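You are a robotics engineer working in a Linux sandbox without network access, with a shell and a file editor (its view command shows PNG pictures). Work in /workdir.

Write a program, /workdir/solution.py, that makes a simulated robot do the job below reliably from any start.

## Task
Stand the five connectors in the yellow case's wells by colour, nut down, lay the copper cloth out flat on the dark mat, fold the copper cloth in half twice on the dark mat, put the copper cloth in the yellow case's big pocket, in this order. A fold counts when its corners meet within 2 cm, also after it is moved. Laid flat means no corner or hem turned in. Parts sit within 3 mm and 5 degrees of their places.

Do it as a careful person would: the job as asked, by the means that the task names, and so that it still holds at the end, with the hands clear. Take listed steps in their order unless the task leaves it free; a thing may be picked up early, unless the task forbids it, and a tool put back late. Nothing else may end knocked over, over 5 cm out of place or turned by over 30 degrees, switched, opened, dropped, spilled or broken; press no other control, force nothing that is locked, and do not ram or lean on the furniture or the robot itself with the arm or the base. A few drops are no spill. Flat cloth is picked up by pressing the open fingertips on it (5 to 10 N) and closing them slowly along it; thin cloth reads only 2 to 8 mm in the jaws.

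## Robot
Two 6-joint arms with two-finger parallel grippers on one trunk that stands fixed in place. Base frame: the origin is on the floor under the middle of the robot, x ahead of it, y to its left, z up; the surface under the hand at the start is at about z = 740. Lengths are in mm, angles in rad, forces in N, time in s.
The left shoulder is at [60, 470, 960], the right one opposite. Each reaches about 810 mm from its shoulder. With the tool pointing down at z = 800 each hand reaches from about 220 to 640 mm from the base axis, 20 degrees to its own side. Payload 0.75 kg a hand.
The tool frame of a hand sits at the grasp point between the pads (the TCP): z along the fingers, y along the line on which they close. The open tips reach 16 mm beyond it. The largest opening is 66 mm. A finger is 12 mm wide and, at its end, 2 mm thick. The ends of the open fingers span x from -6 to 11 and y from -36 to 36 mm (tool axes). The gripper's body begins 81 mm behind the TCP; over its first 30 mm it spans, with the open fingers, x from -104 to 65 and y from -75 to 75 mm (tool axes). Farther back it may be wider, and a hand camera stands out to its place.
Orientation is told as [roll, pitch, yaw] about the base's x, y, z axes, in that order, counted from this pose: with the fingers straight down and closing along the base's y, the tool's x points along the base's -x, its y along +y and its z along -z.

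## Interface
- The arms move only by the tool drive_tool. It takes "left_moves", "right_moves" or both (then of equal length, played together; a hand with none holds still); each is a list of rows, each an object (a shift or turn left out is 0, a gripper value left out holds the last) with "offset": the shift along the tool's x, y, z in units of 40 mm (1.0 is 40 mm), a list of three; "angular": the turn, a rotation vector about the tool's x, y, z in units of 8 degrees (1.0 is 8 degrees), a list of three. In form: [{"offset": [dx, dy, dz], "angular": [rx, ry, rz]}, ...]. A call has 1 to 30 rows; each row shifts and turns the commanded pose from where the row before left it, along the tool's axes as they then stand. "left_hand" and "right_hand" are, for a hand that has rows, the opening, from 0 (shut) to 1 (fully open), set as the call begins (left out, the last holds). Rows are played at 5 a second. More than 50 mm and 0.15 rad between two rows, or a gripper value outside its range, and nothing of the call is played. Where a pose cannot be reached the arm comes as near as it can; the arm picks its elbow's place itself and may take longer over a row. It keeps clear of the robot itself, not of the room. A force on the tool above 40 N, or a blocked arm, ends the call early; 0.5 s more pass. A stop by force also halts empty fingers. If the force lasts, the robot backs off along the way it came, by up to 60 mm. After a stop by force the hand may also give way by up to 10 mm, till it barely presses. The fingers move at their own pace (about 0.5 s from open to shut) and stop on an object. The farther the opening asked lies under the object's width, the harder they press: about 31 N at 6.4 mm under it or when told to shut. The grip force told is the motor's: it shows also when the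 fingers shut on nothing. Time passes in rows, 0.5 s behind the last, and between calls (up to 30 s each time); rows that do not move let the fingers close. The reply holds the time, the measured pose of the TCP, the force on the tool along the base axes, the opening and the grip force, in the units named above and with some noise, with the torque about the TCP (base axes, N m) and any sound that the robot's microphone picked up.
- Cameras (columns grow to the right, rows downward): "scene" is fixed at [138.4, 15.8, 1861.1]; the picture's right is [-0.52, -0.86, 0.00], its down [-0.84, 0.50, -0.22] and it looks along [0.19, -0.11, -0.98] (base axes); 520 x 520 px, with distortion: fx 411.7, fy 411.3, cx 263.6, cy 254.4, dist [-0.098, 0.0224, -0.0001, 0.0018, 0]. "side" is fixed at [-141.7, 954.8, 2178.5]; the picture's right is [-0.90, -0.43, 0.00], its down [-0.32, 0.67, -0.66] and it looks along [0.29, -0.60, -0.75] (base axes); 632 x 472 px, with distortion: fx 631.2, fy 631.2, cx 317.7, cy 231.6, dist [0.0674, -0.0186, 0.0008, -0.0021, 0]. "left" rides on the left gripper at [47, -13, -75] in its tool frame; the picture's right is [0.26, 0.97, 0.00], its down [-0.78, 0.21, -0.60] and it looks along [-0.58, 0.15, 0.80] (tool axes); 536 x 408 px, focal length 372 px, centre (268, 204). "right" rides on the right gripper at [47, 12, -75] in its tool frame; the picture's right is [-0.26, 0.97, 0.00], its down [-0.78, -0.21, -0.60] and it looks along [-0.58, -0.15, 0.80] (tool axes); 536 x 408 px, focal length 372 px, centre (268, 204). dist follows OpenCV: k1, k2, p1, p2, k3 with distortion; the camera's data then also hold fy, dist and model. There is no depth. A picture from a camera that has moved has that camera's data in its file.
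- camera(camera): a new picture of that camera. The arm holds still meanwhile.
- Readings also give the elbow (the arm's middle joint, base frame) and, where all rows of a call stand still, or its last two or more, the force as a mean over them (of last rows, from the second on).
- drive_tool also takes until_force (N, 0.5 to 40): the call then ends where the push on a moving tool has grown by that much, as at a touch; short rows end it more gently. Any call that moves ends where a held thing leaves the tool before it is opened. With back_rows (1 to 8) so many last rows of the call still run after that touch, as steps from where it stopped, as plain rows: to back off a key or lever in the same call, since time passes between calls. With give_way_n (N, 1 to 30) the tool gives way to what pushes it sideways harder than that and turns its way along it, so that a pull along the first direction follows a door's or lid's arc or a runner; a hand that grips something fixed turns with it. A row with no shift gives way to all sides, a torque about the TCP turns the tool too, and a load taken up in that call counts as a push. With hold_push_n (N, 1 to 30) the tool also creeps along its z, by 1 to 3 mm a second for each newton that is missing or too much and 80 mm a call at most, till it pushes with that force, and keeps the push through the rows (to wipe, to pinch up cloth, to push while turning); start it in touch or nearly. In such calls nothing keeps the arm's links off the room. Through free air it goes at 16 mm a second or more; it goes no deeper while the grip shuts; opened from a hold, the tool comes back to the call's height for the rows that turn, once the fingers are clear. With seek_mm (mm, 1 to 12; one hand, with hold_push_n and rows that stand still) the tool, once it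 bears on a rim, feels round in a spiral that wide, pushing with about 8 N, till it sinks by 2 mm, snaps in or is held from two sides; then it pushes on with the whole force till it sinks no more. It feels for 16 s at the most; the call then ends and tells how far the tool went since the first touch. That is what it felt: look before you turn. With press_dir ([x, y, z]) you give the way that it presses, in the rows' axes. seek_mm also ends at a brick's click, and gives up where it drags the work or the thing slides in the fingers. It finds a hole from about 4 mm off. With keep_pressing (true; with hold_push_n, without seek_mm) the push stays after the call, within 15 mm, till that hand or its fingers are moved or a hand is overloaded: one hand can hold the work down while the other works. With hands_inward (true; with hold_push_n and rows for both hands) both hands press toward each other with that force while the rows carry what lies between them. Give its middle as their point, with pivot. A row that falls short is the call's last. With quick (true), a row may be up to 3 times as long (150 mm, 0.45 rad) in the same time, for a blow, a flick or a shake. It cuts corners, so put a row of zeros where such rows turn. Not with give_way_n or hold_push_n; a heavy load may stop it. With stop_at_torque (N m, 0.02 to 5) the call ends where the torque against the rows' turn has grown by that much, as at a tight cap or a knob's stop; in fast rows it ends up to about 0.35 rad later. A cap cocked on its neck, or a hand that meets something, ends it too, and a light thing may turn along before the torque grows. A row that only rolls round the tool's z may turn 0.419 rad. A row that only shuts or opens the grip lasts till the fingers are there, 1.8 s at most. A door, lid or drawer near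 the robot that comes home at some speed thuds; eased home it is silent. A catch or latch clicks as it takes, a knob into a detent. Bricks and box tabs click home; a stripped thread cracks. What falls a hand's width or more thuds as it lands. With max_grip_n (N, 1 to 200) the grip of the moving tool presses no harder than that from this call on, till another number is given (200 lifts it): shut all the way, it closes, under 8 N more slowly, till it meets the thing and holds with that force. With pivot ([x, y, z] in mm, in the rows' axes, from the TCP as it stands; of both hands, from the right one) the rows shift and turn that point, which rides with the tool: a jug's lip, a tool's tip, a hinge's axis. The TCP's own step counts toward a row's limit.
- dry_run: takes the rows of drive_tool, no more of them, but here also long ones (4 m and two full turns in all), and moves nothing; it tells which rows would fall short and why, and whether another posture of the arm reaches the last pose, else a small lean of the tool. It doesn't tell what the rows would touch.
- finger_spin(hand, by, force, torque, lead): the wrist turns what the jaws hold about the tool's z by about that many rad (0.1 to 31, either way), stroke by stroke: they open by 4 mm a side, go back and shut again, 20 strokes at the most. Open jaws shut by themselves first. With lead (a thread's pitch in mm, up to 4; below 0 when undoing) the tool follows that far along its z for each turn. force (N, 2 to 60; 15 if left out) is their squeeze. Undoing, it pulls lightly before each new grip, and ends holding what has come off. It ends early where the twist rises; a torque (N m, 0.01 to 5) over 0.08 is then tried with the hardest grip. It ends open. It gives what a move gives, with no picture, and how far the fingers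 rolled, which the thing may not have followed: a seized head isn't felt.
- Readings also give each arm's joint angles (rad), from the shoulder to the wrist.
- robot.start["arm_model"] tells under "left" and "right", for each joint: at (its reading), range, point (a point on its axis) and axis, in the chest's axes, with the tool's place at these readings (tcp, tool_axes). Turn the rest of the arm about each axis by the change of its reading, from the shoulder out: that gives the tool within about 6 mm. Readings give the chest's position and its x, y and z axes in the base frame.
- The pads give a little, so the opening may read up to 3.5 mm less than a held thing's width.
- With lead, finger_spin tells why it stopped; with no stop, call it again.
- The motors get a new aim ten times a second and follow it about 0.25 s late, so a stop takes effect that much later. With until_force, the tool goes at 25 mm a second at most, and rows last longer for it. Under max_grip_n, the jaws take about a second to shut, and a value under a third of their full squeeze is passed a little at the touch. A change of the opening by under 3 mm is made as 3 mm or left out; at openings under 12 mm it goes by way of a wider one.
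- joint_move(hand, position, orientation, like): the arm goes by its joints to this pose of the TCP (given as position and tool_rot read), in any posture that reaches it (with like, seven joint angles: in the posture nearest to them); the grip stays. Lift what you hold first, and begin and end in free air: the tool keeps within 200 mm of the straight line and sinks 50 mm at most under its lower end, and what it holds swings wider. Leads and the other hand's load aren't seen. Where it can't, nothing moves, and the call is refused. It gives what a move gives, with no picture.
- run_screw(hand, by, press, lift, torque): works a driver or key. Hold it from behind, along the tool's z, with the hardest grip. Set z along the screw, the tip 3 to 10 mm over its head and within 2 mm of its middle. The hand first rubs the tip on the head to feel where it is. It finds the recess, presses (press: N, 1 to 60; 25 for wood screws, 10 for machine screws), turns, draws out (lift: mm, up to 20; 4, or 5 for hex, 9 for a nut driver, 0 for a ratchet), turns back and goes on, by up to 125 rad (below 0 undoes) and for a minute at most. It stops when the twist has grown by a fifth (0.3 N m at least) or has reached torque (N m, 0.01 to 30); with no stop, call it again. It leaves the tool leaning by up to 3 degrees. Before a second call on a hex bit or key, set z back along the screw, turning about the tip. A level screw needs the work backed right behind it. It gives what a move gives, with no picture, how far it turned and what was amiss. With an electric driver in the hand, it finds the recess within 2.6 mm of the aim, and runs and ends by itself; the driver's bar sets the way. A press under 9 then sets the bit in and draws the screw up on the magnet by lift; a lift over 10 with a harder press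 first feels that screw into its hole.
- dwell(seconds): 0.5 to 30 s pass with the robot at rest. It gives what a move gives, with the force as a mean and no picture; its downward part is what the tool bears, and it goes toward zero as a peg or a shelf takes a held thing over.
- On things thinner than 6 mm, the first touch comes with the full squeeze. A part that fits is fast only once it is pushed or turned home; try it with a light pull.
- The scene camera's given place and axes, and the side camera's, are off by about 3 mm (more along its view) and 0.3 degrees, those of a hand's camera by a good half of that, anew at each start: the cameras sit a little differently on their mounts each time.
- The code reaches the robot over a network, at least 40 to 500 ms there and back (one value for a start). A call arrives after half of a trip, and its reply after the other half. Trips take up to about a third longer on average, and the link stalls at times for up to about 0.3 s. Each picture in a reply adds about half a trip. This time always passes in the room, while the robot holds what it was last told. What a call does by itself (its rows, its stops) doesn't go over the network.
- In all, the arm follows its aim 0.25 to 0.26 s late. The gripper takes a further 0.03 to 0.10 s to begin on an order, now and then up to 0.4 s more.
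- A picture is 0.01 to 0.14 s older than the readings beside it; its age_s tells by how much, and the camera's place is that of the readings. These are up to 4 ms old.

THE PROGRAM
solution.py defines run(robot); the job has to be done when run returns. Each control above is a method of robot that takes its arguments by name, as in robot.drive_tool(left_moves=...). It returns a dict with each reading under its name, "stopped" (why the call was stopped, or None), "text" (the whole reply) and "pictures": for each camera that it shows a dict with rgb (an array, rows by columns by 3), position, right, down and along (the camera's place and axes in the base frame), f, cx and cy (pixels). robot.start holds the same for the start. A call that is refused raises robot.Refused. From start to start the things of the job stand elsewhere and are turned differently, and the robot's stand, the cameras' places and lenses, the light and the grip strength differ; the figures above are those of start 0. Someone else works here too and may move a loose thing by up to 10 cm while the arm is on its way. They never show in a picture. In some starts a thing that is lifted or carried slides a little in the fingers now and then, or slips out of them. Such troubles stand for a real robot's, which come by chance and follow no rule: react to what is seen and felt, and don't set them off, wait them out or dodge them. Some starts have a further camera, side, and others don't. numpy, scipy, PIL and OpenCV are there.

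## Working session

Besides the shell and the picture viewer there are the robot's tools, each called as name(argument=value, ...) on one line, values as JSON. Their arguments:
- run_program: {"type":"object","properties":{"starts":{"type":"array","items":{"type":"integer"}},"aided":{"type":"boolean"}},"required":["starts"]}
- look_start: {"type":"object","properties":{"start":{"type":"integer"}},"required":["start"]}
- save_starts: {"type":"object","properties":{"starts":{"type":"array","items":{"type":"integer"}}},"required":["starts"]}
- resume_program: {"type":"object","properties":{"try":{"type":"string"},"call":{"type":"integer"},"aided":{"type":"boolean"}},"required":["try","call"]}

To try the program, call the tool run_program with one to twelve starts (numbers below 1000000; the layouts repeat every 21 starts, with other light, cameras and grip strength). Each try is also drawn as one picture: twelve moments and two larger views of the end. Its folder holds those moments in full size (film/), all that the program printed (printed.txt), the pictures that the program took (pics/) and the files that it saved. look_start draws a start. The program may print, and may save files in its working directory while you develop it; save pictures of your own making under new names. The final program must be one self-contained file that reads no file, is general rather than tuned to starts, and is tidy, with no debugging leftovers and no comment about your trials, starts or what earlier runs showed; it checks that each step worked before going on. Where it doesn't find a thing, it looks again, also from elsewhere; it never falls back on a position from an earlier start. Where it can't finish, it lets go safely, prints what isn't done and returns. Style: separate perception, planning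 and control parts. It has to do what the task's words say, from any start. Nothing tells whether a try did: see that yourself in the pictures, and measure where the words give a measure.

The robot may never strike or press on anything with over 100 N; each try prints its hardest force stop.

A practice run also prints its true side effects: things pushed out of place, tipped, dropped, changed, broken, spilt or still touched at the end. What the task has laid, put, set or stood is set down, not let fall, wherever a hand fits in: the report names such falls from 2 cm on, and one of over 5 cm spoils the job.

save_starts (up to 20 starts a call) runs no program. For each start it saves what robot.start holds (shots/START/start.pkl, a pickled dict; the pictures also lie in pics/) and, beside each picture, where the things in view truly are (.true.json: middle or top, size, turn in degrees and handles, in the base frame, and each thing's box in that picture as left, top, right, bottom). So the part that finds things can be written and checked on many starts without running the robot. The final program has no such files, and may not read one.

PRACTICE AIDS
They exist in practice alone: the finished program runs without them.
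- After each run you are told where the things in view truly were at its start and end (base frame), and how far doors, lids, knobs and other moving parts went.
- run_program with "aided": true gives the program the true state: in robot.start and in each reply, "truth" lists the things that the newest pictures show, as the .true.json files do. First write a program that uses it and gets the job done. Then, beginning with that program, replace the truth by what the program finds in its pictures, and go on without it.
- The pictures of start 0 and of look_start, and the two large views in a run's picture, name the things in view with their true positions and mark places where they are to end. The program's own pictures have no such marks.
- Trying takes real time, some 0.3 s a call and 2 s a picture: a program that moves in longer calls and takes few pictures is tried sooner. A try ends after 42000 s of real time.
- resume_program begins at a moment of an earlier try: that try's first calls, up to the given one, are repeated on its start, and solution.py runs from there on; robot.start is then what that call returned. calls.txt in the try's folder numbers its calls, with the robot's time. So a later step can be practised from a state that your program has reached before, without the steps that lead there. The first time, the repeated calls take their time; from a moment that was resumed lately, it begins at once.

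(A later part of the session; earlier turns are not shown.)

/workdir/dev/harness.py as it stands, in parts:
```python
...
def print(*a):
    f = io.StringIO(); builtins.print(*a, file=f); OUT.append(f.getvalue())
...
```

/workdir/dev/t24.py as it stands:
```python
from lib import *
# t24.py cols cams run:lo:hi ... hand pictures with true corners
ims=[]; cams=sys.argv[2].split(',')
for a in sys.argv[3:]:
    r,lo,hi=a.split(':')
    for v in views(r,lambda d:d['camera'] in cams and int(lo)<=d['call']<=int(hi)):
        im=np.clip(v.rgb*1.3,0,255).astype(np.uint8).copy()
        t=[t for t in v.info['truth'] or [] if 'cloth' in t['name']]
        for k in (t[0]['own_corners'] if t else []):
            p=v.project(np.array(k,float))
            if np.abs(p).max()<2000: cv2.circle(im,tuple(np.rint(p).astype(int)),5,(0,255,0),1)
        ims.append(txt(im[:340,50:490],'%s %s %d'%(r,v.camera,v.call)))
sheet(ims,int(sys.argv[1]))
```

run_program(starts=[0,1,2,4,5,6,7,8,9,10,11,12], aided=true)

```text
start 0: the program ran to its end; ended at 486 s after 227 calls; force stops 0; side effects: none; picture: runs/037_start0/film.png
truly, at the start (base frame, mm): red attenuator middle [313.0, -580.0, 768.0], turned -94.0 degrees; orange attenuator middle [222.0, -409.0, 768.0], turned -172.0 degrees; blue attenuator middle [226.0, -301.0, 768.0], turned -99.0 degrees; white finned load middle [253.0, -523.0, 769.0], turned -159.0 degrees; green stub aerial middle [259.0, -344.0, 780.0], turned -52.0 degrees; copper cloth middle [429.0, 304.0, 762.0], its own corners [[524.0, 330.0, 741.0], [429.0, 302.0, 741.0], [327.0, 242.0, 741.0], [506.0, 333.0, 760.0]], 19% lying open; dark mat top [430.0, -30.0, 742.0], turned -90.0 degrees; yellow case's big pocket top [465.0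, -375.0, 744.0], turned -90.0 degrees; yellow case middle [435.0, -375.0, 757.0], turned -90.0 degrees; leaflet middle [777.0, 18.0, 873.0], turned -97.0 degrees
truly, at the end (base frame, mm): red attenuator middle [313.0, -580.0, 768.0], turned -94.0 degrees; orange attenuator middle [222.0, -409.0, 768.0], turned -172.0 degrees; blue attenuator middle [226.0, -301.0, 768.0], turned -99.0 degrees; white finned load middle [253.0, -523.0, 769.0], turned -159.0 degrees; green stub aerial middle [259.0, -344.0, 780.0], turned -52.0 degrees; copper cloth middle [487.0, -398.0, 758.0], its own corners [[547.0, -459.0, 752.0], [528.0, -357.0, 745.0], [405.0, -298.0, 748.0], [406.0, -299.0, 754.0]], 21% lying open; dark mat top [430.0, -30.0, 742.0], turned -90.0 degrees; yellow case's big pocket top [465.0, -375.0, 744.0], turned -90.0 degrees
h8 y0 19 D 43 S 49 L 96 B 97 B 97 L 99 F1 52 (25/27) F2 28 (159/159) W 21 (215/215)

start 1: the program ran to its end; ended at 430 s after 227 calls; force stops 0; side effects: none; picture: runs/037_start1/film.png
truly, at the start (base frame, mm): red attenuator middle [255.0, -479.0, 768.0], turned -88.0 degrees; orange attenuator middle [253.0, -360.0, 768.0], turned -36.0 degrees; blue attenuator middle [227.0, -282.0, 768.0], turned -95.0 degrees; white finned load middle [350.0, -569.0, 769.0], turned 108.0 degrees; green stub aerial middle [292.0, -560.0, 780.0], turned -145.0 degrees; copper cloth middle [443.0, 336.0, 757.0], its own corners [[533.0, 379.0, 741.0], [437.0, 352.0, 741.0], [334.0, 273.0, 741.0], [510.0, 322.0, 741.0]], 21% lying open; dark mat top [430.0, -30.0, 742.0], turned -90.0 degrees; yellow case's big pocket top [465.0, -375.0, 744.0], turned -90.0 degrees; yellow case middle [435.0, -375.0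, 757.0], turned -90.0 degrees
truly, at the end (base frame, mm): red attenuator middle [255.0, -479.0, 768.0], turned -88.0 degrees; orange attenuator middle [253.0, -360.0, 768.0], turned -36.0 degrees; blue attenuator middle [227.0, -282.0, 768.0], turned -95.0 degrees; white finned load middle [350.0, -569.0, 769.0], turned 108.0 degrees; green stub aerial middle [292.0, -560.0, 780.0], turned -145.0 degrees; copper cloth middle [500.0, -393.0, 762.0], its own corners [[603.0, -329.0, 786.0], [593.0, -321.0, 790.0], [427.0, -321.0, 763.0], [407.0, -345.0, 745.0]], 27% lying open; dark mat top [430.0, -30.0, 742.0], turned -90.0 degrees; yellow case's big pocket top [465.0, -375.0, 744.0], turned -90.0 degrees
h13 y0 21 D 39 S 53 L 94 B 98 B 100 L 96 F1 50 (9/11) F2 37 (187/187) W 27 (197/201)

start 2: the program ran to its end; ended at 344 s after 183 calls; force stops 0; side effects: shield cloth is still touched; picture: runs/037_start2/film.png
truly, at the start (base frame, mm): red attenuator middle [251.0, -373.0, 768.0], turned -73.0 degrees; orange attenuator middle [253.0, -451.0, 768.0], turned -97.0 degrees; blue attenuator middle [244.0, -270.0, 768.0], turned -95.0 degrees; white finned load middle [333.0, -562.0, 769.0], turned 32.0 degrees; green stub aerial middle [237.0, -318.0, 780.0], turned 74.0 degrees; copper cloth middle [402.0, 297.0, 759.0], its own corners [[458.0, 384.0, 741.0], [398.0, 311.0, 741.0], [334.0, 197.0, 741.0], [466.0, 361.0, 741.0]], 23% lying open; dark mat top [430.0, -30.0, 742.0], turned -90.0 degrees; yellow case's big pocket top [465.0, -375.0, 744.0], turned -90.0 degrees; yellow case middle [435.0, -375.0, 757.0], turned -90.0 degrees; leaflet middle [789.0, 22.0, 873.0], turned -94.0 degrees
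truly, at the end (base frame, mm): red attenuator middle [251.0, -373.0, 768.0], turned -73.0 degrees; orange attenuator middle [253.0, -451.0, 768.0], turned -97.0 degrees; blue attenuator middle [244.0, -270.0, 768.0], turned -95.0 degrees; white finned load middle [333.0, -562.0, 769.0], turned 32.0 degrees; green stub aerial middle [237.0, -318.0, 780.0], turned 74.0 degrees; copper cloth middle [339.0, 14.0, 745.0], its own corners [[253.0, 168.0, 744.0], [269.0, 176.0, 746.0], [258.0, -133.0, 753.0], [277.0, -152.0, 743.0]], 51% lying open; dark mat top [430.0, -30.0, 742.0], turned -90.0 degrees; yellow case's big pocket top [465.0, -375.0, 744.0], turned -90.0 degrees; leaflet middle [789.0, 22.0, 873.0], turned -94.0 degrees
h8 y0 23 D 37 S 53 L 94 L 99 B 99 B 98 F1 51 (27/29) F2 !
EXCEPTION

start 4: the program ran to its end; ended at 429 s after 237 calls; force stops 0; side effects: none; picture: runs/037_start4/film.png
truly, at the start (base frame, mm): red attenuator middle [281.0, -480.0, 768.0], turned -136.0 degrees; orange attenuator middle [445.0, -532.0, 768.0], turned -56.0 degrees; blue attenuator middle [289.0, -280.0, 768.0], turned -80.0 degrees; white finned load middle [378.0, -529.0, 769.0], turned -111.0 degrees; green stub aerial middle [286.0, -369.0, 780.0], turned -108.0 degrees; copper cloth middle [451.0, 274.0, 759.0], its own corners [[503.0, 358.0, 750.0], [448.0, 287.0, 741.0], [364.0, 184.0, 741.0], [534.0, 336.0, 741.0]], 24% lying open; dark mat top [480.0, -30.0, 742.0], turned -90.0 degrees; yellow case's big pocket top [515.0, -375.0, 744.0], turned -90.0 degrees; yellow case middle [485.0, -375.0, 757.0], turned -90.0 degrees
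truly, at the end (base frame, mm): red attenuator middle [281.0, -480.0, 768.0], turned -136.0 degrees; orange attenuator middle [445.0, -532.0, 768.0], turned -56.0 degrees; blue attenuator middle [289.0, -280.0, 768.0], turned -80.0 degrees; white finned load middle [378.0, -529.0, 769.0], turned -111.0 degrees; green stub aerial middle [286.0, -369.0, 780.0], turned -108.0 degrees; copper cloth middle [516.0, -367.0, 751.0], its own corners [[434.0, -321.0, 764.0], [435.0, -326.0, 763.0], [436.0, -302.0, 745.0], [431.0, -311.0, 745.0]], 25% lying open; dark mat top [480.0, -30.0, 742.0], turned -90.0 degrees; yellow case's big pocket top [515.0, -375.0, 744.0], turned -90.0 degrees
h13 y1 24 D 43 S 51 L 95 B 95 B 95 L 97 F1 50 (14/14) F2 25 (15/20) W 25 (24/30)

start 5: the program ran to its end; ended at 307 s after 159 calls; force stops 0; side effects: none; picture: runs/037_start5/film.png
truly, at the start (base frame, mm): red attenuator middle [241.0, -361.0, 768.0], turned -16.0 degrees; orange attenuator middle [259.0, -409.0, 768.0], turned -100.0 degrees; blue attenuator middle [241.0, -274.0, 768.0], turned -85.0 degrees; white finned load middle [241.0, -494.0, 769.0], turned 85.0 degrees; green stub aerial middle [238.0, -315.0, 780.0], turned -85.0 degrees; copper cloth middle [439.0, 307.0, 761.0], its own corners [[519.0, 359.0, 741.0], [435.0, 323.0, 741.0], [351.0, 230.0, 741.0], [489.0, 298.0, 741.0]], 19% lying open; dark mat top [430.0, -30.0, 742.0], turned -90.0 degrees; yellow case's big pocket top [465.0, -375.0, 744.0], turned -90.0 degrees; yellow case middle [435.0, -375.0, 757.0], turned -90.0 degrees; leaflet middle [751.0, -135.0, 873.0], turned -89.0 degrees
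truly, at the end (base frame, mm): red attenuator middle [241.0, -361.0, 768.0], turned -16.0 degrees; orange attenuator middle [259.0, -409.0, 768.0], turned -100.0 degrees; blue attenuator middle [241.0, -274.0, 768.0], turned -85.0 degrees; white finned load middle [241.0, -494.0, 769.0], turned 85.0 degrees; green stub aerial middle [238.0, -315.0, 780.0], turned -85.0 degrees; copper cloth middle [440.0, -5.0, 743.0], its own corners [[593.0, 161.0, 743.0], [599.0, -140.0, 743.0], [291.0, -172.0, 743.0], [290.0, 136.0, 755.0]], 98% lying open; dark mat top [430.0, -30.0, 742.0], turned -90.0 degrees; yellow case's big pocket top [465.0, -375.0, 744.0], turned -90.0 degrees; leaflet middle [751.0, -135.0, 873.0], turned -89.0 degrees; yellow case middle [435.0, -375.0, 757.0], turned -90.0 degrees; carton of tripod heads middle [850.0, 464.0, 787.0], turned -89.0 degrees
h8 y1 19 D 35 S 59 L 95 L 98 B 99 B 98 F1 !
EXCEPTION

start 6: the program ran to its end; ended at 325 s after 185 calls; force stops 0; side effects: none; picture: runs/037_start6/film.png
truly, at the start (base frame, mm): red attenuator middle [363.0, -630.0, 768.0], turned 31.0 degrees; orange attenuator middle [332.0, -526.0, 768.0], turned -166.0 degrees; blue attenuator middle [253.0, -270.0, 768.0], turned -111.0 degrees; white finned load middle [235.0, -417.0, 769.0], turned 37.0 degrees; green stub aerial middle [257.0, -331.0, 780.0], turned -91.0 degrees; copper cloth middle [365.0, 285.0, 761.0], its own corners [[471.0, 327.0, 760.0], [373.0, 290.0, 741.0], [246.0, 245.0, 741.0], [435.0, 310.0, 766.0]], 21% lying open; dark mat top [430.0, -30.0, 742.0], turned -90.0 degrees; yellow case's big pocket top [465.0, -375.0, 744.0], turned -90.0 degrees; yellow case middle [435.0, -375.0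, 757.0], turned -90.0 degrees
truly, at the end (base frame, mm): red attenuator middle [363.0, -630.0, 768.0], turned 31.0 degrees; orange attenuator middle [332.0, -526.0, 768.0], turned -166.0 degrees; blue attenuator middle [223.0, -291.0, 750.0], turned -56.0 degrees; white finned load middle [235.0, -417.0, 769.0], turned 37.0 degrees; green stub aerial middle [257.0, -331.0, 780.0], turned -91.0 degrees; copper cloth middle [479.0, -399.0, 756.0], its own corners [[427.0, -301.0, 768.0], [424.0, -304.0, 761.0], [493.0, -371.0, 745.0], [487.0, -458.0, 745.0]], 25% lying open; dark mat top [430.0, -30.0, 742.0], turned -90.0 degrees; yellow case's big pocket top [465.0, -375.0, 744.0], turned -90.0 degrees
h8 y1 21 D 48 S 54 L 95 B 95 F1 51 (15/15) F2 22 (47/50) W 25 (168/170)

start 7: the program ran to its end; ended at 315 s after 148 calls; force stops 0; side effects: none; picture: runs/037_start7/film.png
truly, at the start (base frame, mm): red attenuator middle [284.0, -481.0, 768.0], turned 99.0 degrees; orange attenuator middle [291.0, -554.0, 768.0], turned 72.0 degrees; blue attenuator middle [291.0, -317.0, 768.0], turned 33.0 degrees; white finned load middle [342.0, -613.0, 769.0], turned 69.0 degrees; green stub aerial middle [286.0, -374.0, 780.0], turned -111.0 degrees; copper cloth middle [446.0, 298.0, 762.0], its own corners [[521.0, 363.0, 744.0], [442.0, 302.0, 741.0], [377.0, 201.0, 741.0], [519.0, 336.0, 742.0]], 19% lying open; dark mat top [480.0, -80.0, 742.0], turned -90.0 degrees; yellow case's big pocket top [515.0, -425.0, 744.0], turned -90.0 degrees; yellow case middle [485.0, -425.0, 757.0], turned -90.0 degrees
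truly, at the end (base frame, mm): red attenuator middle [284.0, -481.0, 768.0], turned 99.0 degrees; orange attenuator middle [291.0, -554.0, 768.0], turned 72.0 degrees; blue attenuator middle [291.0, -317.0, 768.0], turned 33.0 degrees; white finned load middle [342.0, -613.0, 769.0], turned 69.0 degrees; green stub aerial middle [286.0, -374.0, 780.0], turned -111.0 degrees; copper cloth middle [510.0, 26.0, 757.0], its own corners [[461.0, 74.0, 754.0], [378.0, -79.0, 752.0], [460.0, -42.0, 743.0], [620.0, 75.0, 751.0]], 29% lying open; dark mat top [480.0, -80.0, 742.0], turned -90.0 degrees; yellow case's big pocket top [515.0, -425.0, 744.0], turned -90.0 degrees
h8 y0 19 D ! 19 D 41 D 44 L 82 L 77 L ! 28
EXCEPTION

start 8: the program ran to its end; ended at 311 s after 135 calls; force stops 0; side effects: none; picture: runs/037_start8/film.png
truly, at the start (base frame, mm): red attenuator middle [316.0, -553.0, 768.0], turned 145.0 degrees; orange attenuator middle [228.0, -382.0, 768.0], turned -102.0 degrees; blue attenuator middle [251.0, -270.0, 768.0], turned -72.0 degrees; white finned load middle [248.0, -507.0, 769.0], turned -63.0 degrees; green stub aerial middle [252.0, -315.0, 780.0], turned -121.0 degrees; copper cloth middle [384.0, 288.0, 761.0], its own corners [[430.0, 375.0, 753.0], [382.0, 299.0, 741.0], [318.0, 186.0, 741.0], [440.0, 306.0, 748.0]], 20% lying open; dark mat top [430.0, -30.0, 742.0], turned -90.0 degrees; yellow case's big pocket top [465.0, -375.0, 744.0], turned -90.0 degrees; yellow case middle [435.0, -375.0, 757.0], turned -90.0 degrees
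truly, at the end (base frame, mm): red attenuator middle [316.0, -553.0, 768.0], turned 145.0 degrees; orange attenuator middle [228.0, -382.0, 768.0], turned -102.0 degrees; blue attenuator middle [251.0, -270.0, 768.0], turned -72.0 degrees; white finned load middle [248.0, -507.0, 769.0], turned -63.0 degrees; green stub aerial middle [252.0, -315.0, 780.0], turned -121.0 degrees; copper cloth middle [372.0, 174.0, 750.0], its own corners [[371.0, 385.0, 753.0], [308.0, 227.0, 741.0], [391.0, -62.0, 757.0], [434.0, 240.0, 741.0]], 39% lying open; dark mat top [430.0, -30.0, 742.0], turned -90.0 degrees; yellow case's big pocket top [465.0, -375.0, 744.0], turned -90.0 degrees
h13 y0 20 D 33 D 43 D 39 S 50 L ! 28 D 39
EXCEPTION

start 9: the program ran to its end; ended at 335 s after 183 calls; force stops 0; side effects: none; picture: runs/037_start9/film.png
truly, at the start (base frame, mm): red attenuator middle [290.0, -597.0, 768.0], turned -3.0 degrees; orange attenuator middle [230.0, -367.0, 768.0], turned 110.0 degrees; blue attenuator middle [242.0, -275.0, 768.0], turned -104.0 degrees; white finned load middle [339.0, -549.0, 769.0], turned -81.0 degrees; green stub aerial middle [232.0, -323.0, 780.0], turned -105.0 degrees; copper cloth middle [467.0, 310.0, 759.0], its own corners [[514.0, 401.0, 744.0], [465.0, 325.0, 741.0], [407.0, 205.0, 741.0], [538.0, 373.0, 741.0]], 23% lying open; dark mat top [430.0, -30.0, 742.0], turned -90.0 degrees; yellow case's big pocket top [465.0, -375.0, 744.0], turned -90.0 degrees; yellow case middle [435.0, -375.0, 757.0], turned -90.0 degrees
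truly, at the end (base frame, mm): red attenuator middle [290.0, -597.0, 768.0], turned -3.0 degrees; orange attenuator middle [230.0, -367.0, 768.0], turned 110.0 degrees; blue attenuator middle [242.0, -275.0, 768.0], turned -104.0 degrees; white finned load middle [339.0, -549.0, 769.0], turned -81.0 degrees; green stub aerial middle [232.0, -323.0, 780.0], turned -105.0 degrees; copper cloth middle [501.0, -351.0, 762.0], its own corners [[510.0, -273.0, 756.0], [454.0, -236.0, 744.0], [533.0, -404.0, 745.0], [425.0, -316.0, 760.0]], 33% lying open; dark mat top [430.0, -30.0, 742.0], turned -90.0 degrees; yellow case's big pocket top [465.0, -375.0, 744.0], turned -90.0 degrees
h13 y0 23 D 43 S 55 L 96 F1 52 (28/28) F2 26 (190/193) W 33 (186/186)

start 10: the program ran to its end; ended at 362 s after 183 calls; force stops 0; side effects: none; picture: runs/037_start10/film.png
truly, at the start (base frame, mm): red attenuator middle [260.0, -393.0, 768.0], turned -94.0 degrees; orange attenuator middle [312.0, -530.0, 768.0], turned 177.0 degrees; blue attenuator middle [239.0, -267.0, 768.0], turned -89.0 degrees; white finned load middle [295.0, -594.0, 769.0], turned 68.0 degrees; green stub aerial middle [258.0, -348.0, 780.0], turned -85.0 degrees; copper cloth middle [457.0, 287.0, 759.0], its own corners [[514.0, 366.0, 754.0], [463.0, 298.0, 741.0], [391.0, 175.0, 743.0], [511.0, 325.0, 747.0]], 21% lying open; dark mat top [430.0, -30.0, 742.0], turned -90.0 degrees; yellow case's big pocket top [465.0, -375.0, 744.0], turned -90.0 degrees; yellow case middle [435.0, -375.0, 757.0], turned -90.0 degrees
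truly, at the end (base frame, mm): red attenuator middle [260.0, -393.0, 768.0], turned -94.0 degrees; orange attenuator middle [312.0, -530.0, 768.0], turned 177.0 degrees; blue attenuator middle [239.0, -267.0, 768.0], turned -89.0 degrees; white finned load middle [295.0, -594.0, 769.0], turned 68.0 degrees; green stub aerial middle [258.0, -348.0, 780.0], turned -85.0 degrees; copper cloth middle [330.0, -7.0, 745.0], its own corners [[251.0, 149.0, 763.0], [242.0, 130.0, 754.0], [268.0, -177.0, 743.0], [266.0, -167.0, 743.0]], 50% lying open; dark mat top [430.0, -30.0, 742.0], turned -90.0 degrees; yellow case's big pocket top [465.0, -375.0, 744.0], turned -90.0 degrees
h8 y0 21 D 37 S 56 L 92 L 88 L 94 L 97 F1 50 (21/23) F2 !
EXCEPTION

start 11: the program ran to its end; ended at 366 s after 173 calls; force stops 0; side effects: none; picture: runs/037_start11/film.png
truly, at the start (base frame, mm): red attenuator middle [337.0, -535.0, 768.0], turned -47.0 degrees; orange attenuator middle [242.0, -434.0, 768.0], turned 10.0 degrees; blue attenuator middle [241.0, -276.0, 768.0], turned -82.0 degrees; white finned load middle [252.0, -501.0, 769.0], turned -94.0 degrees; green stub aerial middle [251.0, -336.0, 780.0], turned -102.0 degrees; copper cloth middle [482.0, 247.0, 759.0], its own corners [[527.0, 341.0, 746.0], [482.0, 265.0, 741.0], [417.0, 141.0, 743.0], [543.0, 295.0, 741.0]], 22% lying open; dark mat top [430.0, -30.0, 742.0], turned -90.0 degrees; yellow case's big pocket top [465.0, -375.0, 744.0], turned -90.0 degrees; yellow case middle [435.0, -375.0, 757.0], turned -90.0 degrees
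truly, at the end (base frame, mm): red attenuator middle [337.0, -535.0, 768.0], turned -47.0 degrees; orange attenuator middle [242.0, -434.0, 768.0], turned 10.0 degrees; blue attenuator middle [241.0, -276.0, 768.0], turned -82.0 degrees; white finned load middle [252.0, -501.0, 769.0], turned -94.0 degrees; green stub aerial middle [251.0, -336.0, 780.0], turned -102.0 degrees; copper cloth middle [500.0, -365.0, 759.0], its own corners [[369.0, -469.0, 753.0], [416.0, -335.0, 752.0], [458.0, -310.0, 746.0], [413.0, -241.0, 758.0]], 40% lying open; dark mat top [430.0, -30.0, 742.0], turned -90.0 degrees; yellow case's big pocket top [465.0, -375.0, 744.0], turned -90.0 degrees
h8 y1 22 D 37 S 53 L 96 F1 51 (5/9) F2 26 (65/65) W 40 (232/232)

start 12: the program ran to its end; ended at 395 s after 209 calls; force stops 0; side effects: none; picture: runs/037_start12/film.png
truly, at the start (base frame, mm): red attenuator middle [469.0, -589.0, 768.0], turned -82.0 degrees; orange attenuator middle [304.0, -462.0, 768.0], turned -127.0 degrees; blue attenuator middle [280.0, -304.0, 768.0], turned -98.0 degrees; white finned load middle [301.0, -533.0, 769.0], turned 56.0 degrees; green stub aerial middle [291.0, -406.0, 780.0], turned -31.0 degrees; copper cloth middle [393.0, 267.0, 758.0], its own corners [[489.0, 307.0, 744.0], [394.0, 281.0, 741.0], [291.0, 200.0, 741.0], [455.0, 246.0, 741.0]], 21% lying open; dark mat top [480.0, -30.0, 742.0], turned -90.0 degrees; yellow case's big pocket top [515.0, -375.0, 744.0], turned -90.0 degrees; yellow case middle [485.0, -375.0, 757.0], turned -90.0 degrees
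truly, at the end (base frame, mm): red attenuator middle [469.0, -589.0, 768.0], turned -82.0 degrees; orange attenuator middle [304.0, -462.0, 768.0], turned -127.0 degrees; blue attenuator middle [280.0, -304.0, 768.0], turned -98.0 degrees; white finned load middle [301.0, -533.0, 769.0], turned 56.0 degrees; green stub aerial middle [291.0, -406.0, 780.0], turned -31.0 degrees; copper cloth middle [349.0, -92.0, 748.0], its own corners [[283.0, -84.0, 763.0], [286.0, -160.0, 757.0], [231.0, -132.0, 743.0], [298.0, -185.0, 743.0]], 28% lying open; dark mat top [480.0, -30.0, 742.0], turned -90.0 degrees; yellow case's big pocket top [515.0, -375.0, 744.0], turned -90.0 degrees; yellow case middle [485.0, -375.0, 757.0], turned -90.0 degrees
h8 y1 21 D 39 S 54 L 95 L 97 B 97 F1 51 (30/30) F2 28 (102/104) W !
EXCEPTION
```

```bash
cd /workdir/runs; for s in 0 1 2 9 11 12; do echo == $s; grep -v "text: \['stopped" 037_start$s/log.txt | awk '/FOLD_ONCE/{p=1} /FOLD_AGAIN/{p=0} p' | grep -v "roof\|frame\|seen\|down \[\|low {" | cut -c1-260; done
```

```text
== 0
[136] FOLD_ONCE 
   [146] pinched l tips [594, 129, 747] gap 1.7 loc [[5, -3, -7]] | r tips [593, -157, 744] gap 0.0 loc [[6, -2, 1]] C [[282, 146, 743], [284, -177, 746], [590, -162, 742], [588, 132, 753]]
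   pinch 38 [('l', [-9, -9, -1], 'yaw -44 lean 14', 1.7), ('r', [-9, 9, 0], 'yaw 45 lean 9', 0.0)]
   [156] pinched r tips [589, -150, 744] gap 2.1 loc [[4, 2, 0]] C [[282, 143, 743], [291, -179, 746], [585, -151, 743], [588, 132, 753]]
   pinch 46 [('r', [-8, 11, 0], 'yaw 45 lean 9', 2.1)]
   apart 289 planned 269
   [162] hover l tips [305, 127, 782] gap 1.5 loc [[7, -3, -6], [7, -40, 25]] | r tips [306, -156, 777] gap 1.9 loc [[-4, 1, 1], [12, 36, 17]] C [[282, 143, 743], [291, -179, 746], [303, -154, 777], [306, 136, 784]]
   [167] low l tips [297, 133, 751] gap 1.5 loc [[7, -2, -6], [-1, -20, 1]] | r tips [301, -157, 749] gap 1.9 loc [[-3, 1, 1], [10, 21, -6]] C [[282, 143, 743], [291, -179, 745], [298, -155, 749], [300, 141, 754]]
   [170] open l tips [301, 130, 753] gap 13.4 loc [[-2, -8, -10], [-1, -24, 1]] | r tips [301, -159, 748] gap 12.8 loc [[-3, -5, 0], [10, 21, -5]] C [[282, 143, 744], [291, -180, 744], [302, -154, 750], [292, 138, 760]]
   [175] away l tips [262, 169, 799] gap 13.4 loc [[-14, 19, 59], [8, 8, 63]] | r tips [267, -196, 798] gap 12.8 loc [[1, 17, 43], [15, 0, 58]] C [[279, 143, 743], [286, -185, 743], [262, -191, 753], [272, 123, 756]]
[177] SHAPE 0.535/0.52 len 365 h 144 true [[279, 143, 743], [286, -185, 743], [262, -191, 753], [272, 123, 756]]
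      MEET xy 25 xyz 27
== 1
[136] FOLD_ONCE 
   [146] pinched l tips [582, 112, 747] gap 1.8 loc [[1, 0, -6]] | r tips [587, -179, 744] gap 0.0 loc [[4, 1, 2]] C [[278, 134, 754], [581, 114, 753], [583, -181, 742], [273, -174, 743]]
   pinch 38 [('l', [-7, -9, 1], 'yaw -44 lean 14', 1.8), ('r', [-8, 8, 0], 'yaw 44 lean 5', 0.0)]
   [156] pinched r tips [580, -169, 744] gap 1.8 loc [[11, -3, -15]] C [[281, 132, 754], [581, 114, 753], [573, -180, 758], [279, -178, 743]]
   pinch 46 [('r', [-10, 14, 1], 'yaw 44 lean 5', 1.8)]
   apart 291 planned 264
   [162] hover l tips [307, 122, 779] gap 1.6 loc [[1, 2, -6], [-3, -33, 15]] | r tips [305, -168, 774] gap 1.8 loc [[12, 0, -15], [-6, 36, 20]] C [[281, 132, 754], [308, 125, 784], [309, -182, 787], [279, -178, 743]]
   [167] low l tips [300, 124, 758] gap 1.6 loc [[1, 1, -6], [-7, -20, -2]] | r tips [298, -168, 755] gap 1.8 loc [[12, 1, -15], [-3, 24, 4]] C [[281, 132, 754], [301, 127, 763], [302, -182, 768], [279, -178, 743]]
   [170] open l tips [300, 125, 757] gap 12.6 loc [[-5, -4, -11], [-8, -19, -2]] | r tips [298, -168, 755] gap 12.8 loc [[6, 1, -21], [-4, 24, 4]] C [[281, 132, 754], [293, 129, 766], [297, -180, 773], [279, -178, 743]]
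   [175] away l tips [271, 160, 808] gap 12.6 loc [[4, -3, 65], [9, 4, 66]] | r tips [266, -200, 806] gap 12.8 loc [[-3, 7, 58], [-1, 1, 68]] C [[279, 135, 748], [287, 134, 748], [272, -183, 750], [279, -178, 743]]
[177] SHAPE 0.510/0.5 len 362 h 142 true [[279, 135, 748], [287, 134, 748], [272, -183, 750], [279, -178, 743]]
      MEET xy 9 xyz 11
== 2
[146] FOLD_ONCE 
   [156] pinched l tips [592, 116, 746] gap 1.2 loc [[5, -3, -12]] | r tips [591, -164, 745] gap 1.7 loc [[2, 0, -10]] C [[280, 135, 751], [584, 119, 756], [588, -166, 754], [287, -175, 745]]
   pinch 38 [('l', [-6, -12, 0], 'yaw -46 lean 14', 1.2), ('r', [-6, 10, 1], 'yaw 44 lean 9', 1.7)]
   apart 289 planned 286
   [162] hover l tips [301, 124, 781] gap 1.2 loc [[5, -4, -10], [1, -33, 19]] | r tips [291, -157, 781] gap 1.7 loc [[-1, 0, -10], [17, 27, 25]] C [[280, 135, 751], [301, 134, 787], [289, -160, 790], [287, -175, 745]]
   [167] low l tips [296, 128, 752] gap 1.2 loc [[5, -3, -10], [-5, -15, -4]] | r tips [289, -159, 752] gap 1.7 loc [[-2, 0, -10], [12, 13, 2]] C [[281, 135, 751], [296, 138, 758], [286, -161, 762], [287, -174, 743]]
   [170] open l tips [298, 127, 752] gap 12.8 loc [[2, -8, -8], [-6, -21, -3]] | r tips [288, -161, 749] gap 12.8 loc [[14, 11, 0], [-17, 7, -13]] C [[278, 137, 748], [293, 137, 755], [270, -158, 761], [290, -178, 743]]
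   [175] away l tips [263, 171, 796] gap 13.3 loc [[21, -16, 43], [5, -24, 47]] | r tips [255, -197, 800] gap 12.8 loc [] C [[253, 168, 744], [269, 176, 746], [258, -133, 753], [277, -152, 743]]
[177] SHAPE 0.530/0.51 len 367 h 147 true [[253, 168, 744], [269, 176, 746], [258, -133, 753], [277, -152, 743]]
      MEET xy 27 xyz 29
== 9
[92] FOLD_ONCE 
   [102] pinched l tips [596, 120, 747] gap 1.6 loc [[9, 0, -12]] | r tips [582, -156, 743] gap 1.9 loc [[4, 0, 0]] C [[588, 129, 757], [305, 148, 743], [275, -169, 752], [579, -159, 743]]
   pinch 38 [('l', [-8, -12, 1], 'yaw -46 lean 14', 1.6), ('r', [-7, 11, -1], 'yaw 43 lean 7', 1.9)]
   apart 287 planned 275
   [108] hover l tips [306, 128, 778] gap 1.6 loc [[9, -1, -14], [22, -26, 22]] | r tips [298, -158, 778] gap 1.9 loc [[1, 2, 3], [-3, 33, 16]] C [[310, 141, 788], [305, 148, 743], [275, -169, 752], [298, -159, 775]]
   [113] low l tips [302, 128, 759] gap 1.6 loc [[9, -1, -12], [22, -20, 3]] | r tips [293, -159, 755] gap 1.9 loc [[2, 2, 1], [-2, 24, 2]] C [[306, 140, 767], [303, 153, 743], [274, -170, 745], [293, -161, 753]]
   [116] open l tips [301, 129, 756] gap 12.4 loc [[-7, -6, -16], [21, -16, 2]] | r tips [293, -158, 756] gap 12.7 loc [[2, -2, -7], [-2, 25, 2]] C [[290, 135, 770], [304, 152, 743], [274, -170, 745], [295, -161, 762]]
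   [121] away l tips [268, 164, 807] gap 12.4 loc [[9, -4, 62]] | r tips [258, -193, 805] gap 12.7 loc [[9, -13, 59], [3, -2, 68]] C [[277, 145, 747], [304, 153, 743], [274, -170, 743], [284, -171, 755]]
[123] SHAPE 0.525/0.52 len 362 h 148 true [[277, 145, 747], [304, 153, 743], [274, -170, 743], [284, -171, 755]]
      MEET xy 28 xyz 28
== 11
[92] FOLD_ONCE 
   [102] pinched l tips [602, 133, 749] gap 1.9 loc [[9, 2, -7]] | r tips [591, -150, 744] gap 1.9 loc [[1, 3, -5]] C [[596, 142, 753], [298, 146, 743], [285, -168, 745], [588, -150, 749]]
   pinch 38 [('l', [-7, -12, 3], 'yaw -45 lean 12', 1.9), ('r', [-5, 10, 0], 'yaw 43 lean 9', 1.9)]
   apart 294 planned 272
   [108] hover l tips [316, 134, 780] gap 1.9 loc [[6, -2, -8], [5, -33, 26]] | r tips [300, -153, 778] gap 1.7 loc [[2, 0, -4], [8, 32, 21]] C [[318, 143, 785], [298, 146, 743], [285, -168, 745], [300, -156, 781]]
   [113] low l tips [312, 137, 754] gap 1.9 loc [[6, -2, -8], [-3, -23, 4]] | r tips [295, -158, 750] gap 1.7 loc [[1, 0, -4], [2, 15, -1]] C [[314, 145, 759], [294, 146, 743], [285, -168, 745], [295, -160, 754]]
   [116] open l tips [313, 136, 752] gap 12.7 loc [[-6, -7, -16], [-4, -23, 2]] | r tips [297, -157, 751] gap 12.5 loc [[-3, 5, -10], [2, 18, 1]] C [[302, 143, 765], [293, 146, 743], [285, -168, 743], [290, -161, 758]]
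   [121] away l tips [301, 187, 802] gap 12.7 loc [[-15, -7, 57], [-11, -12, 64]] | r tips [278, -205, 799] gap 12.5 loc [[-15, -5, 65], [-20, -7, 65]] C [[291, 156, 752], [291, 159, 743], [284, -167, 744], [282, -162, 746]]
[123] SHAPE 0.532/0.51 len 369 h 142 true [[291, 156, 752], [291, 159, 743], [284, -167, 744], [282, -162, 746]]
      MEET xy 5 xyz 9
== 12
[134] FOLD_ONCE 
   [144] pinched l tips [590, 122, 746] gap 2.4 loc [[14, 0, -10]] | r tips [605, -146, 746] gap 0.0 loc [[6, 5, 2]] C [[279, 153, 753], [579, 133, 753], [597, -146, 743], [287, -165, 744]]
   pinch 38 [('l', [-8, -12, 1], 'yaw -45 lean 12', 2.4), ('r', [-7, 10, 1], 'yaw 46 lean 16', 0.0)]
   [154] pinched r tips [599, -143, 746] gap 2.0 loc [[-12, 2, -13]] C [[282, 146, 753], [579, 133, 753], [604, -135, 761], [300, -170, 744]]
   pinch 46 [('r', [-9, 9, 1], 'yaw 46 lean 14', 2.0)]
   apart 275 planned 280
   [160] hover l tips [302, 133, 780] gap 2.1 loc [[10, -5, -11], [2, -32, 15]] | r tips [317, -136, 776] gap 1.9 loc [[-14, 2, -16], [20, 44, 11]] C [[282, 146, 753], [304, 147, 785], [304, -135, 793], [300, -170, 744]]
   [165] low l tips [297, 138, 751] gap 2.1 loc [[10, -3, -11], [-5, -15, -7]] | r tips [313, -138, 751] gap 1.9 loc [[-14, 2, -17], [14, 29, -10]] C [[282, 146, 753], [300, 151, 757], [300, -137, 769], [300, -169, 745]]
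   [168] open l tips [298, 138, 750] gap 13.1 loc [[2, -10, -15], [-5, -20, -3]] | r tips [313, -137, 751] gap 12.9 loc [[-17, 10, -26], [15, 31, -10]] C [[280, 147, 747], [290, 151, 760], [292, -143, 775], [300, -170, 744]]
   [173] away l tips [283, 185, 800] gap 13.1 loc [[-14, 4, 57], [-23, 4, 66]] | r tips [300, -186, 800] gap 12.9 loc [[12, 21, 50], [-18, 23, 52]] C [[278, 139, 748], [283, 149, 754], [276, -165, 750], [298, -185, 744]]
[175] SHAPE 0.532/0.51 len 369 h 142 true [[278, 139, 748], [283, 149, 754], [276, -165, 750], [298, -185, 744]]
      MEET xy 30 xyz 30
```

```bash
cd /workdir/dev; grep -h -B3 FOLD_ONCE ../runs/037_start{11,0,2}/log.txt | grep SHAPE; sed -i 's/im\[:340,50:490\]/im[20:300,90:450]/' t24.py; python3 t24.py 5 left 037_start11:94:121 037_start2:148:175 | true; python3 - <<'E'
import subprocess
E
python3 t24.py 7 left 037_start11:94:121 037_start2:148:175 037_start9:94:121 >/dev/null; cp ../pics/a.png ../pics/b.png; python3 - <<'E'
import cv2
a=cv2.imread('/workdir/pics/b.png'); print(a.shape); cv2.imwrite('/workdir/pics/a.png',cv2.resize(a,None,fx=.78,fy=.78,interpolation=cv2.INTER_AREA))
E
```

```text
[92] SHAPE 0.999/0.96 len 461 h 224 true [[606, 154, 744], [289, 136, 743], [274, -166, 748], [595, -167, 744]]
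[136] SHAPE 1.034/0.99 len 456 h 228 true [[282, 147, 743], [277, -173, 746], [597, -177, 743], [596, 144, 752]]
[146] SHAPE 1.035/0.98 len 454 h 222 true [[277, 139, 751], [587, 129, 754], [593, -185, 743], [273, -171, 744]]
(846, 2534, 3)
```

View /workdir/pics/a.png

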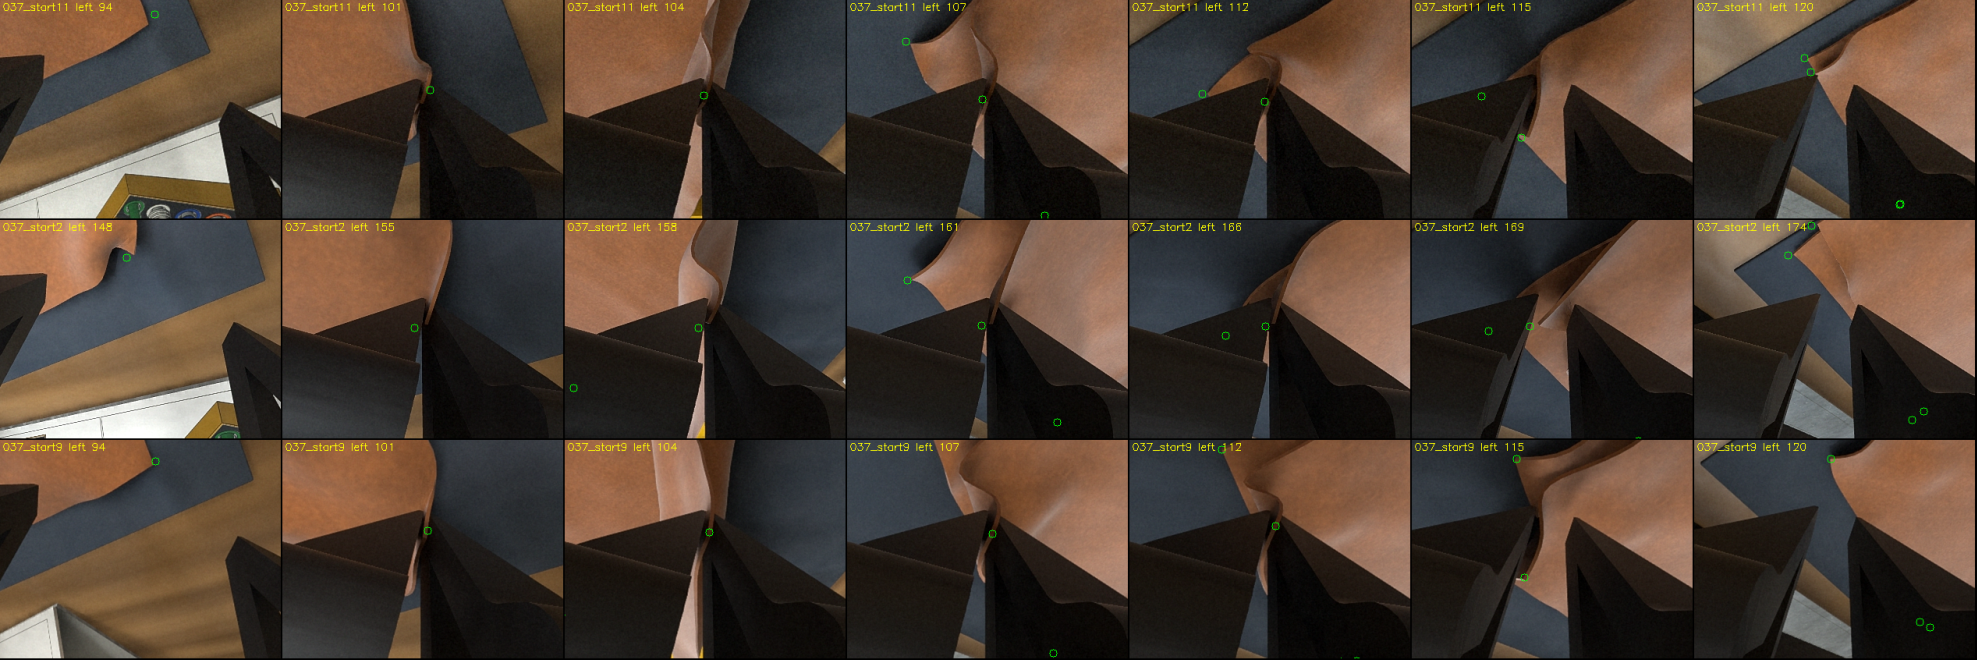

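```bash
cd /workdir/runs; for s in 0 1 2 4 6 9 10 11 12; do echo == $s; grep -v "text: \['stopped" 037_start$s/log.txt | awk '/FOLD_AGAIN/{p=1} /STOW/{p=0} /File|Traceback/{p=0} p' | grep -v "frame\|seen\|down \[\|low {\|\] hover\|\] open\|FOLD_AG\|SHAPE\|apart" | sed 's/, /,/g' | cut -c1-230; done
```

```text
== 0
   [187] pinched l tips [416,92,746] gap 2.3 loc [] | r tips [300,128,747] gap 2.1 loc [[6,2,-21],[7,24,1]] C [[280,142,743],[286,-185,743],[258,-180,751],[289,122,764]]
   pinch 48 [('l',[-4,-20,-1],'yaw -23 lean 11',2.3),('r',[12,-7,3],'yaw 41 lean 21',2.1)]
   shift [ 0.03 20.  ]
   [191] roof l tips [402,-10,845] gap 2.3 loc [] | r tips [297,-6,841] gap 1.7 loc [[12,1,-18]] C [[368,55,765],[286,-185,744],[252,-163,752],[284,-12,857]]
   [199] low l tips [401,-126,755] gap 2.3 loc [] | r tips [286,-148,753] gap 1.7 loc [[12,-1,-18],[-24,-26,-14]] C [[341,-37,758],[286,-185,744],[251,-163,752],[275,-151,771]]
   [207] away l tips [410,-138,780] gap 13.2 loc [] | r tips [254,-184,800] gap 12.6 loc [[-2,-12,48],[-1,-17,51]] C [[344,-37,755],[286,-185,743],[249,-165,750],[253,-165,755]]
      MEET xy 159 xyz 159
== 1
   [187] pinched l tips [416,99,746] gap 2.4 loc [] | r tips [317,124,746] gap 2.2 loc [[5,-3,-2],[9,34,-1]] C [[287,143,743],[315,118,746],[270,-177,746],[279,-178,743]]
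   pinch 48 [('l',[-7,-22,0],'yaw -22 lean 11',2.4),('r',[14,-5,1],'yaw 44 lean 21',2.2)]
   shift [-0.58 29.99]
   [191] roof l tips [404,3,845] gap 2.2 loc [] | r tips [313,6,837] gap 1.8 loc [[3,-1,-3]] C [[371,72,758],[310,4,839],[254,-149,746],[284,-176,743]]
   [199] low l tips [401,-122,759] gap 2.2 loc [] | r tips [301,-124,756] gap 1.8 loc [[2,1,-2],[17,-50,-12]] C [[331,-17,764],[300,-123,759],[256,-152,746],[284,-176,743]]
   [207] away l tips [414,-141,795] gap 13.4 loc [] | r tips [265,-156,806] gap 12.8 loc [[-20,-35,48],[-43,-32,42]] C [[297,-83,749],[313,-184,757],[264,-162,743],[284,-176,743]]
      MEET xy 187 xyz 187
== 2
  [183] text: ["right hand out of reach,approached as far as the arm can: row 3 (row 3: the arm would meet the robot's body; short by 4.0 mm and 0.0 rad)"]
   SETBACK the way down is blocked
py",line 1932,in fold_again
    self.take({"left": far_left,"right": near_left},TWO_LAYERS,as_given=True,leans={"left": -0.18,"right": 0.24})
== 4
   [197] pinched l tips [415,106,747] gap 2.6 loc [] | r tips [309,126,749] gap 2.6 loc [[5,-1,-21],[-1,0,-27]] C [[301,117,767],[303,120,775],[280,-168,753],[296,-175,756]]
   pinch 48 [('l',[-6,-20,0],'yaw -20 lean 11',2.6),('r',[15,-6,4],'yaw 46 lean 19',2.6)]
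   shift [-1.41 29.97]
   [201] roof l tips [408,6,845] gap 2.3 loc [] | r tips [309,6,837] gap 2.6 loc [[2,0,-22],[-4,0,-31]] C [[305,-6,855],[311,-11,863],[277,-147,753],[294,-154,756]]
   [209] low l tips [411,-118,758] gap 2.3 loc [] | r tips [312,-128,757] gap 2.6 loc [[1,0,-22],[-5,0,-32]] C [[309,-141,775],[313,-149,782],[276,-150,747],[292,-156,754]]
   [217] away l tips [434,-120,791] gap 13.5 loc [] | r tips [266,-145,806] gap 12.5 loc [[-22,-24,31],[-35,-24,32]] C [[273,-154,763],[284,-160,759],[276,-151,745],[286,-161,749]]
      MEET xy 15 xyz 20
== 6
   [145] pinched l tips [419,123,746] gap 2.1 loc [] | r tips [305,142,747] gap 2.1 loc [[-7,8,7],[19,3,-4]] C [[306,155,743],[290,130,743],[274,-174,743],[272,-146,744]]
   pinch 48 [('l',[-6,-18,0],'yaw -24 lean 11',2.1),('r',[12,-1,1],'yaw 46 lean 22',2.1)]
   shift [0.07 5.  ]
   [149] roof l tips [415,-2,848] gap 2.1 loc [] | r tips [310,-2,844] gap 1.9 loc [[-3,14,6],[20,2,-4]] C [[314,12,846],[290,0,848],[274,-174,743],[271,-146,744]]
   [157] low l tips [426,-125,755] gap 2.1 loc [] | r tips [312,-138,752] gap 1.7 loc [[0,14,5],[19,1,-4]] C [[320,-126,755],[297,-130,761],[274,-174,743],[269,-147,743]]
   [165] away l tips [441,-120,785] gap 13.0 loc [] | r tips [260,-162,795] gap 12.6 loc [[4,9,44],[0,11,50]] C [[265,-130,764],[270,-127,759],[274,-174,743],[264,-149,743]]
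      MEET xy 47 xyz 50
== 9
   [133] pinched l tips [427,111,745] gap 3.0 loc [] | r tips [304,133,751] gap 0.0 loc [[6,10,6],[-10,14,12]] C [[295,138,743],[304,153,743],[274,-170,743],[273,-157,755]]
   pinch 48 [('l',[-4,-19,0],'yaw -24 lean 11',3.0),('r',[13,-9,5],'yaw 44 lean 22',0.0)]
  [136] text: ['right hand out of reach,approached as far as the arm can: row 2 (row 2: the arm would meet the other arm; short by 18.0 mm and 0.0 rad)']
   [143] pinched r tips [309,130,750] gap 2.2 loc [[0,1,7],[-8,12,11]] C [[310,132,744],[309,147,743],[274,-170,743],[266,-146,754]]
   pinch 58 [('r',[14,-9,4],'yaw 44 lean 21',2.2)]
   shift [ 0.29 20.  ]
   [147] roof l tips [423,1,842] gap 2.7 loc [] | r tips [315,7,836] gap 1.9 loc [[-2,-2,6]] C [[317,8,830],[402,62,759],[274,-170,748],[253,-133,753]]
   [155] low l tips [431,-117,756] gap 2.7 loc [] | r tips [316,-125,757] gap 1.9 loc [[-7,-2,6],[6,-58,-21]] C [[320,-127,749],[404,-32,781],[274,-170,747],[251,-133,753]]
   [163] away l tips [440,-124,794] gap 12.7 loc [] | r tips [283,-158,809] gap 13.0 loc [[-40,-16,36],[-18,-45,44]] C [[308,-169,760],[406,-33,777],[274,-170,745],[251,-133,753]]
      MEET xy 190 xyz 193
== 10
   SETBACK a corner is out of reach
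.shape()
== 11
   [133] pinched l tips [439,128,747] gap 2.2 loc [] | r tips [323,145,748] gap 2.6 loc [[1,2,-5],[11,3,0]] C [[319,144,752],[315,140,743],[285,-166,744],[263,-133,745]]
   pinch 48 [('l',[-4,-15,0],'yaw -24 lean 11',2.2),('r',[15,-6,3],'yaw 44 lean 26',2.6)]
   shift [ 0.5  19.99]
   [137] roof l tips [427,5,848] gap 2.2 loc [] | r tips [321,14,834] gap 2.6 loc [[2,0,-6],[11,1,0]] C [[319,12,839],[310,17,835],[282,-158,744],[258,-121,744]]
   [145] low l tips [428,-117,757] gap 2.4 loc [] | r tips [318,-122,753] gap 2.9 loc [[1,1,-5],[10,1,0]] C [[317,-124,757],[310,-116,756],[282,-158,744],[255,-122,744]]
   [153] away l tips [449,-113,781] gap 13.2 loc [] | r tips [262,-137,795] gap 12.7 loc [[-5,-10,36],[-18,-37,24]] C [[256,-157,752],[263,-127,759],[282,-158,743],[228,-122,744]]
      MEET xy 65 xyz 65
== 12
   [185] pinched l tips [429,114,744] gap 11.2 loc [] | r tips [313,142,747] gap 1.8 loc [[-1,2,-11],[24,23,-12]] C [[278,140,747],[309,141,757],[259,-150,744],[298,-185,744]]
   pinch 48 [('l',[-3,-20,-1],'yaw -23 lean 11',11.2),('r',[14,-2,1],'yaw 44 lean 24',1.8)]
   shift [ 0.04 20.  ]
   [189] roof l tips [422,4,846] gap 10.8 loc [] | r tips [314,5,843] gap 1.8 loc [[-2,0,-10]] C [[353,67,745],[315,-1,851],[239,-130,742],[298,-185,744]]
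   [197] low l tips [423,-120,754] gap 3.3 loc [] | r tips [309,-138,751] gap 1.8 loc [[-2,-2,-10],[-19,-40,-22]] C [[299,-64,767],[309,-146,758],[237,-133,742],[298,-185,744]]
   [205] away l tips [442,-117,784] gap 13.3 loc [] | r tips [264,-157,800] gap 12.8 loc [[-31,-10,36]] C [[283,-84,763],[286,-160,757],[231,-132,743],[298,-185,743]]
      MEET xy 102 xyz 104
```

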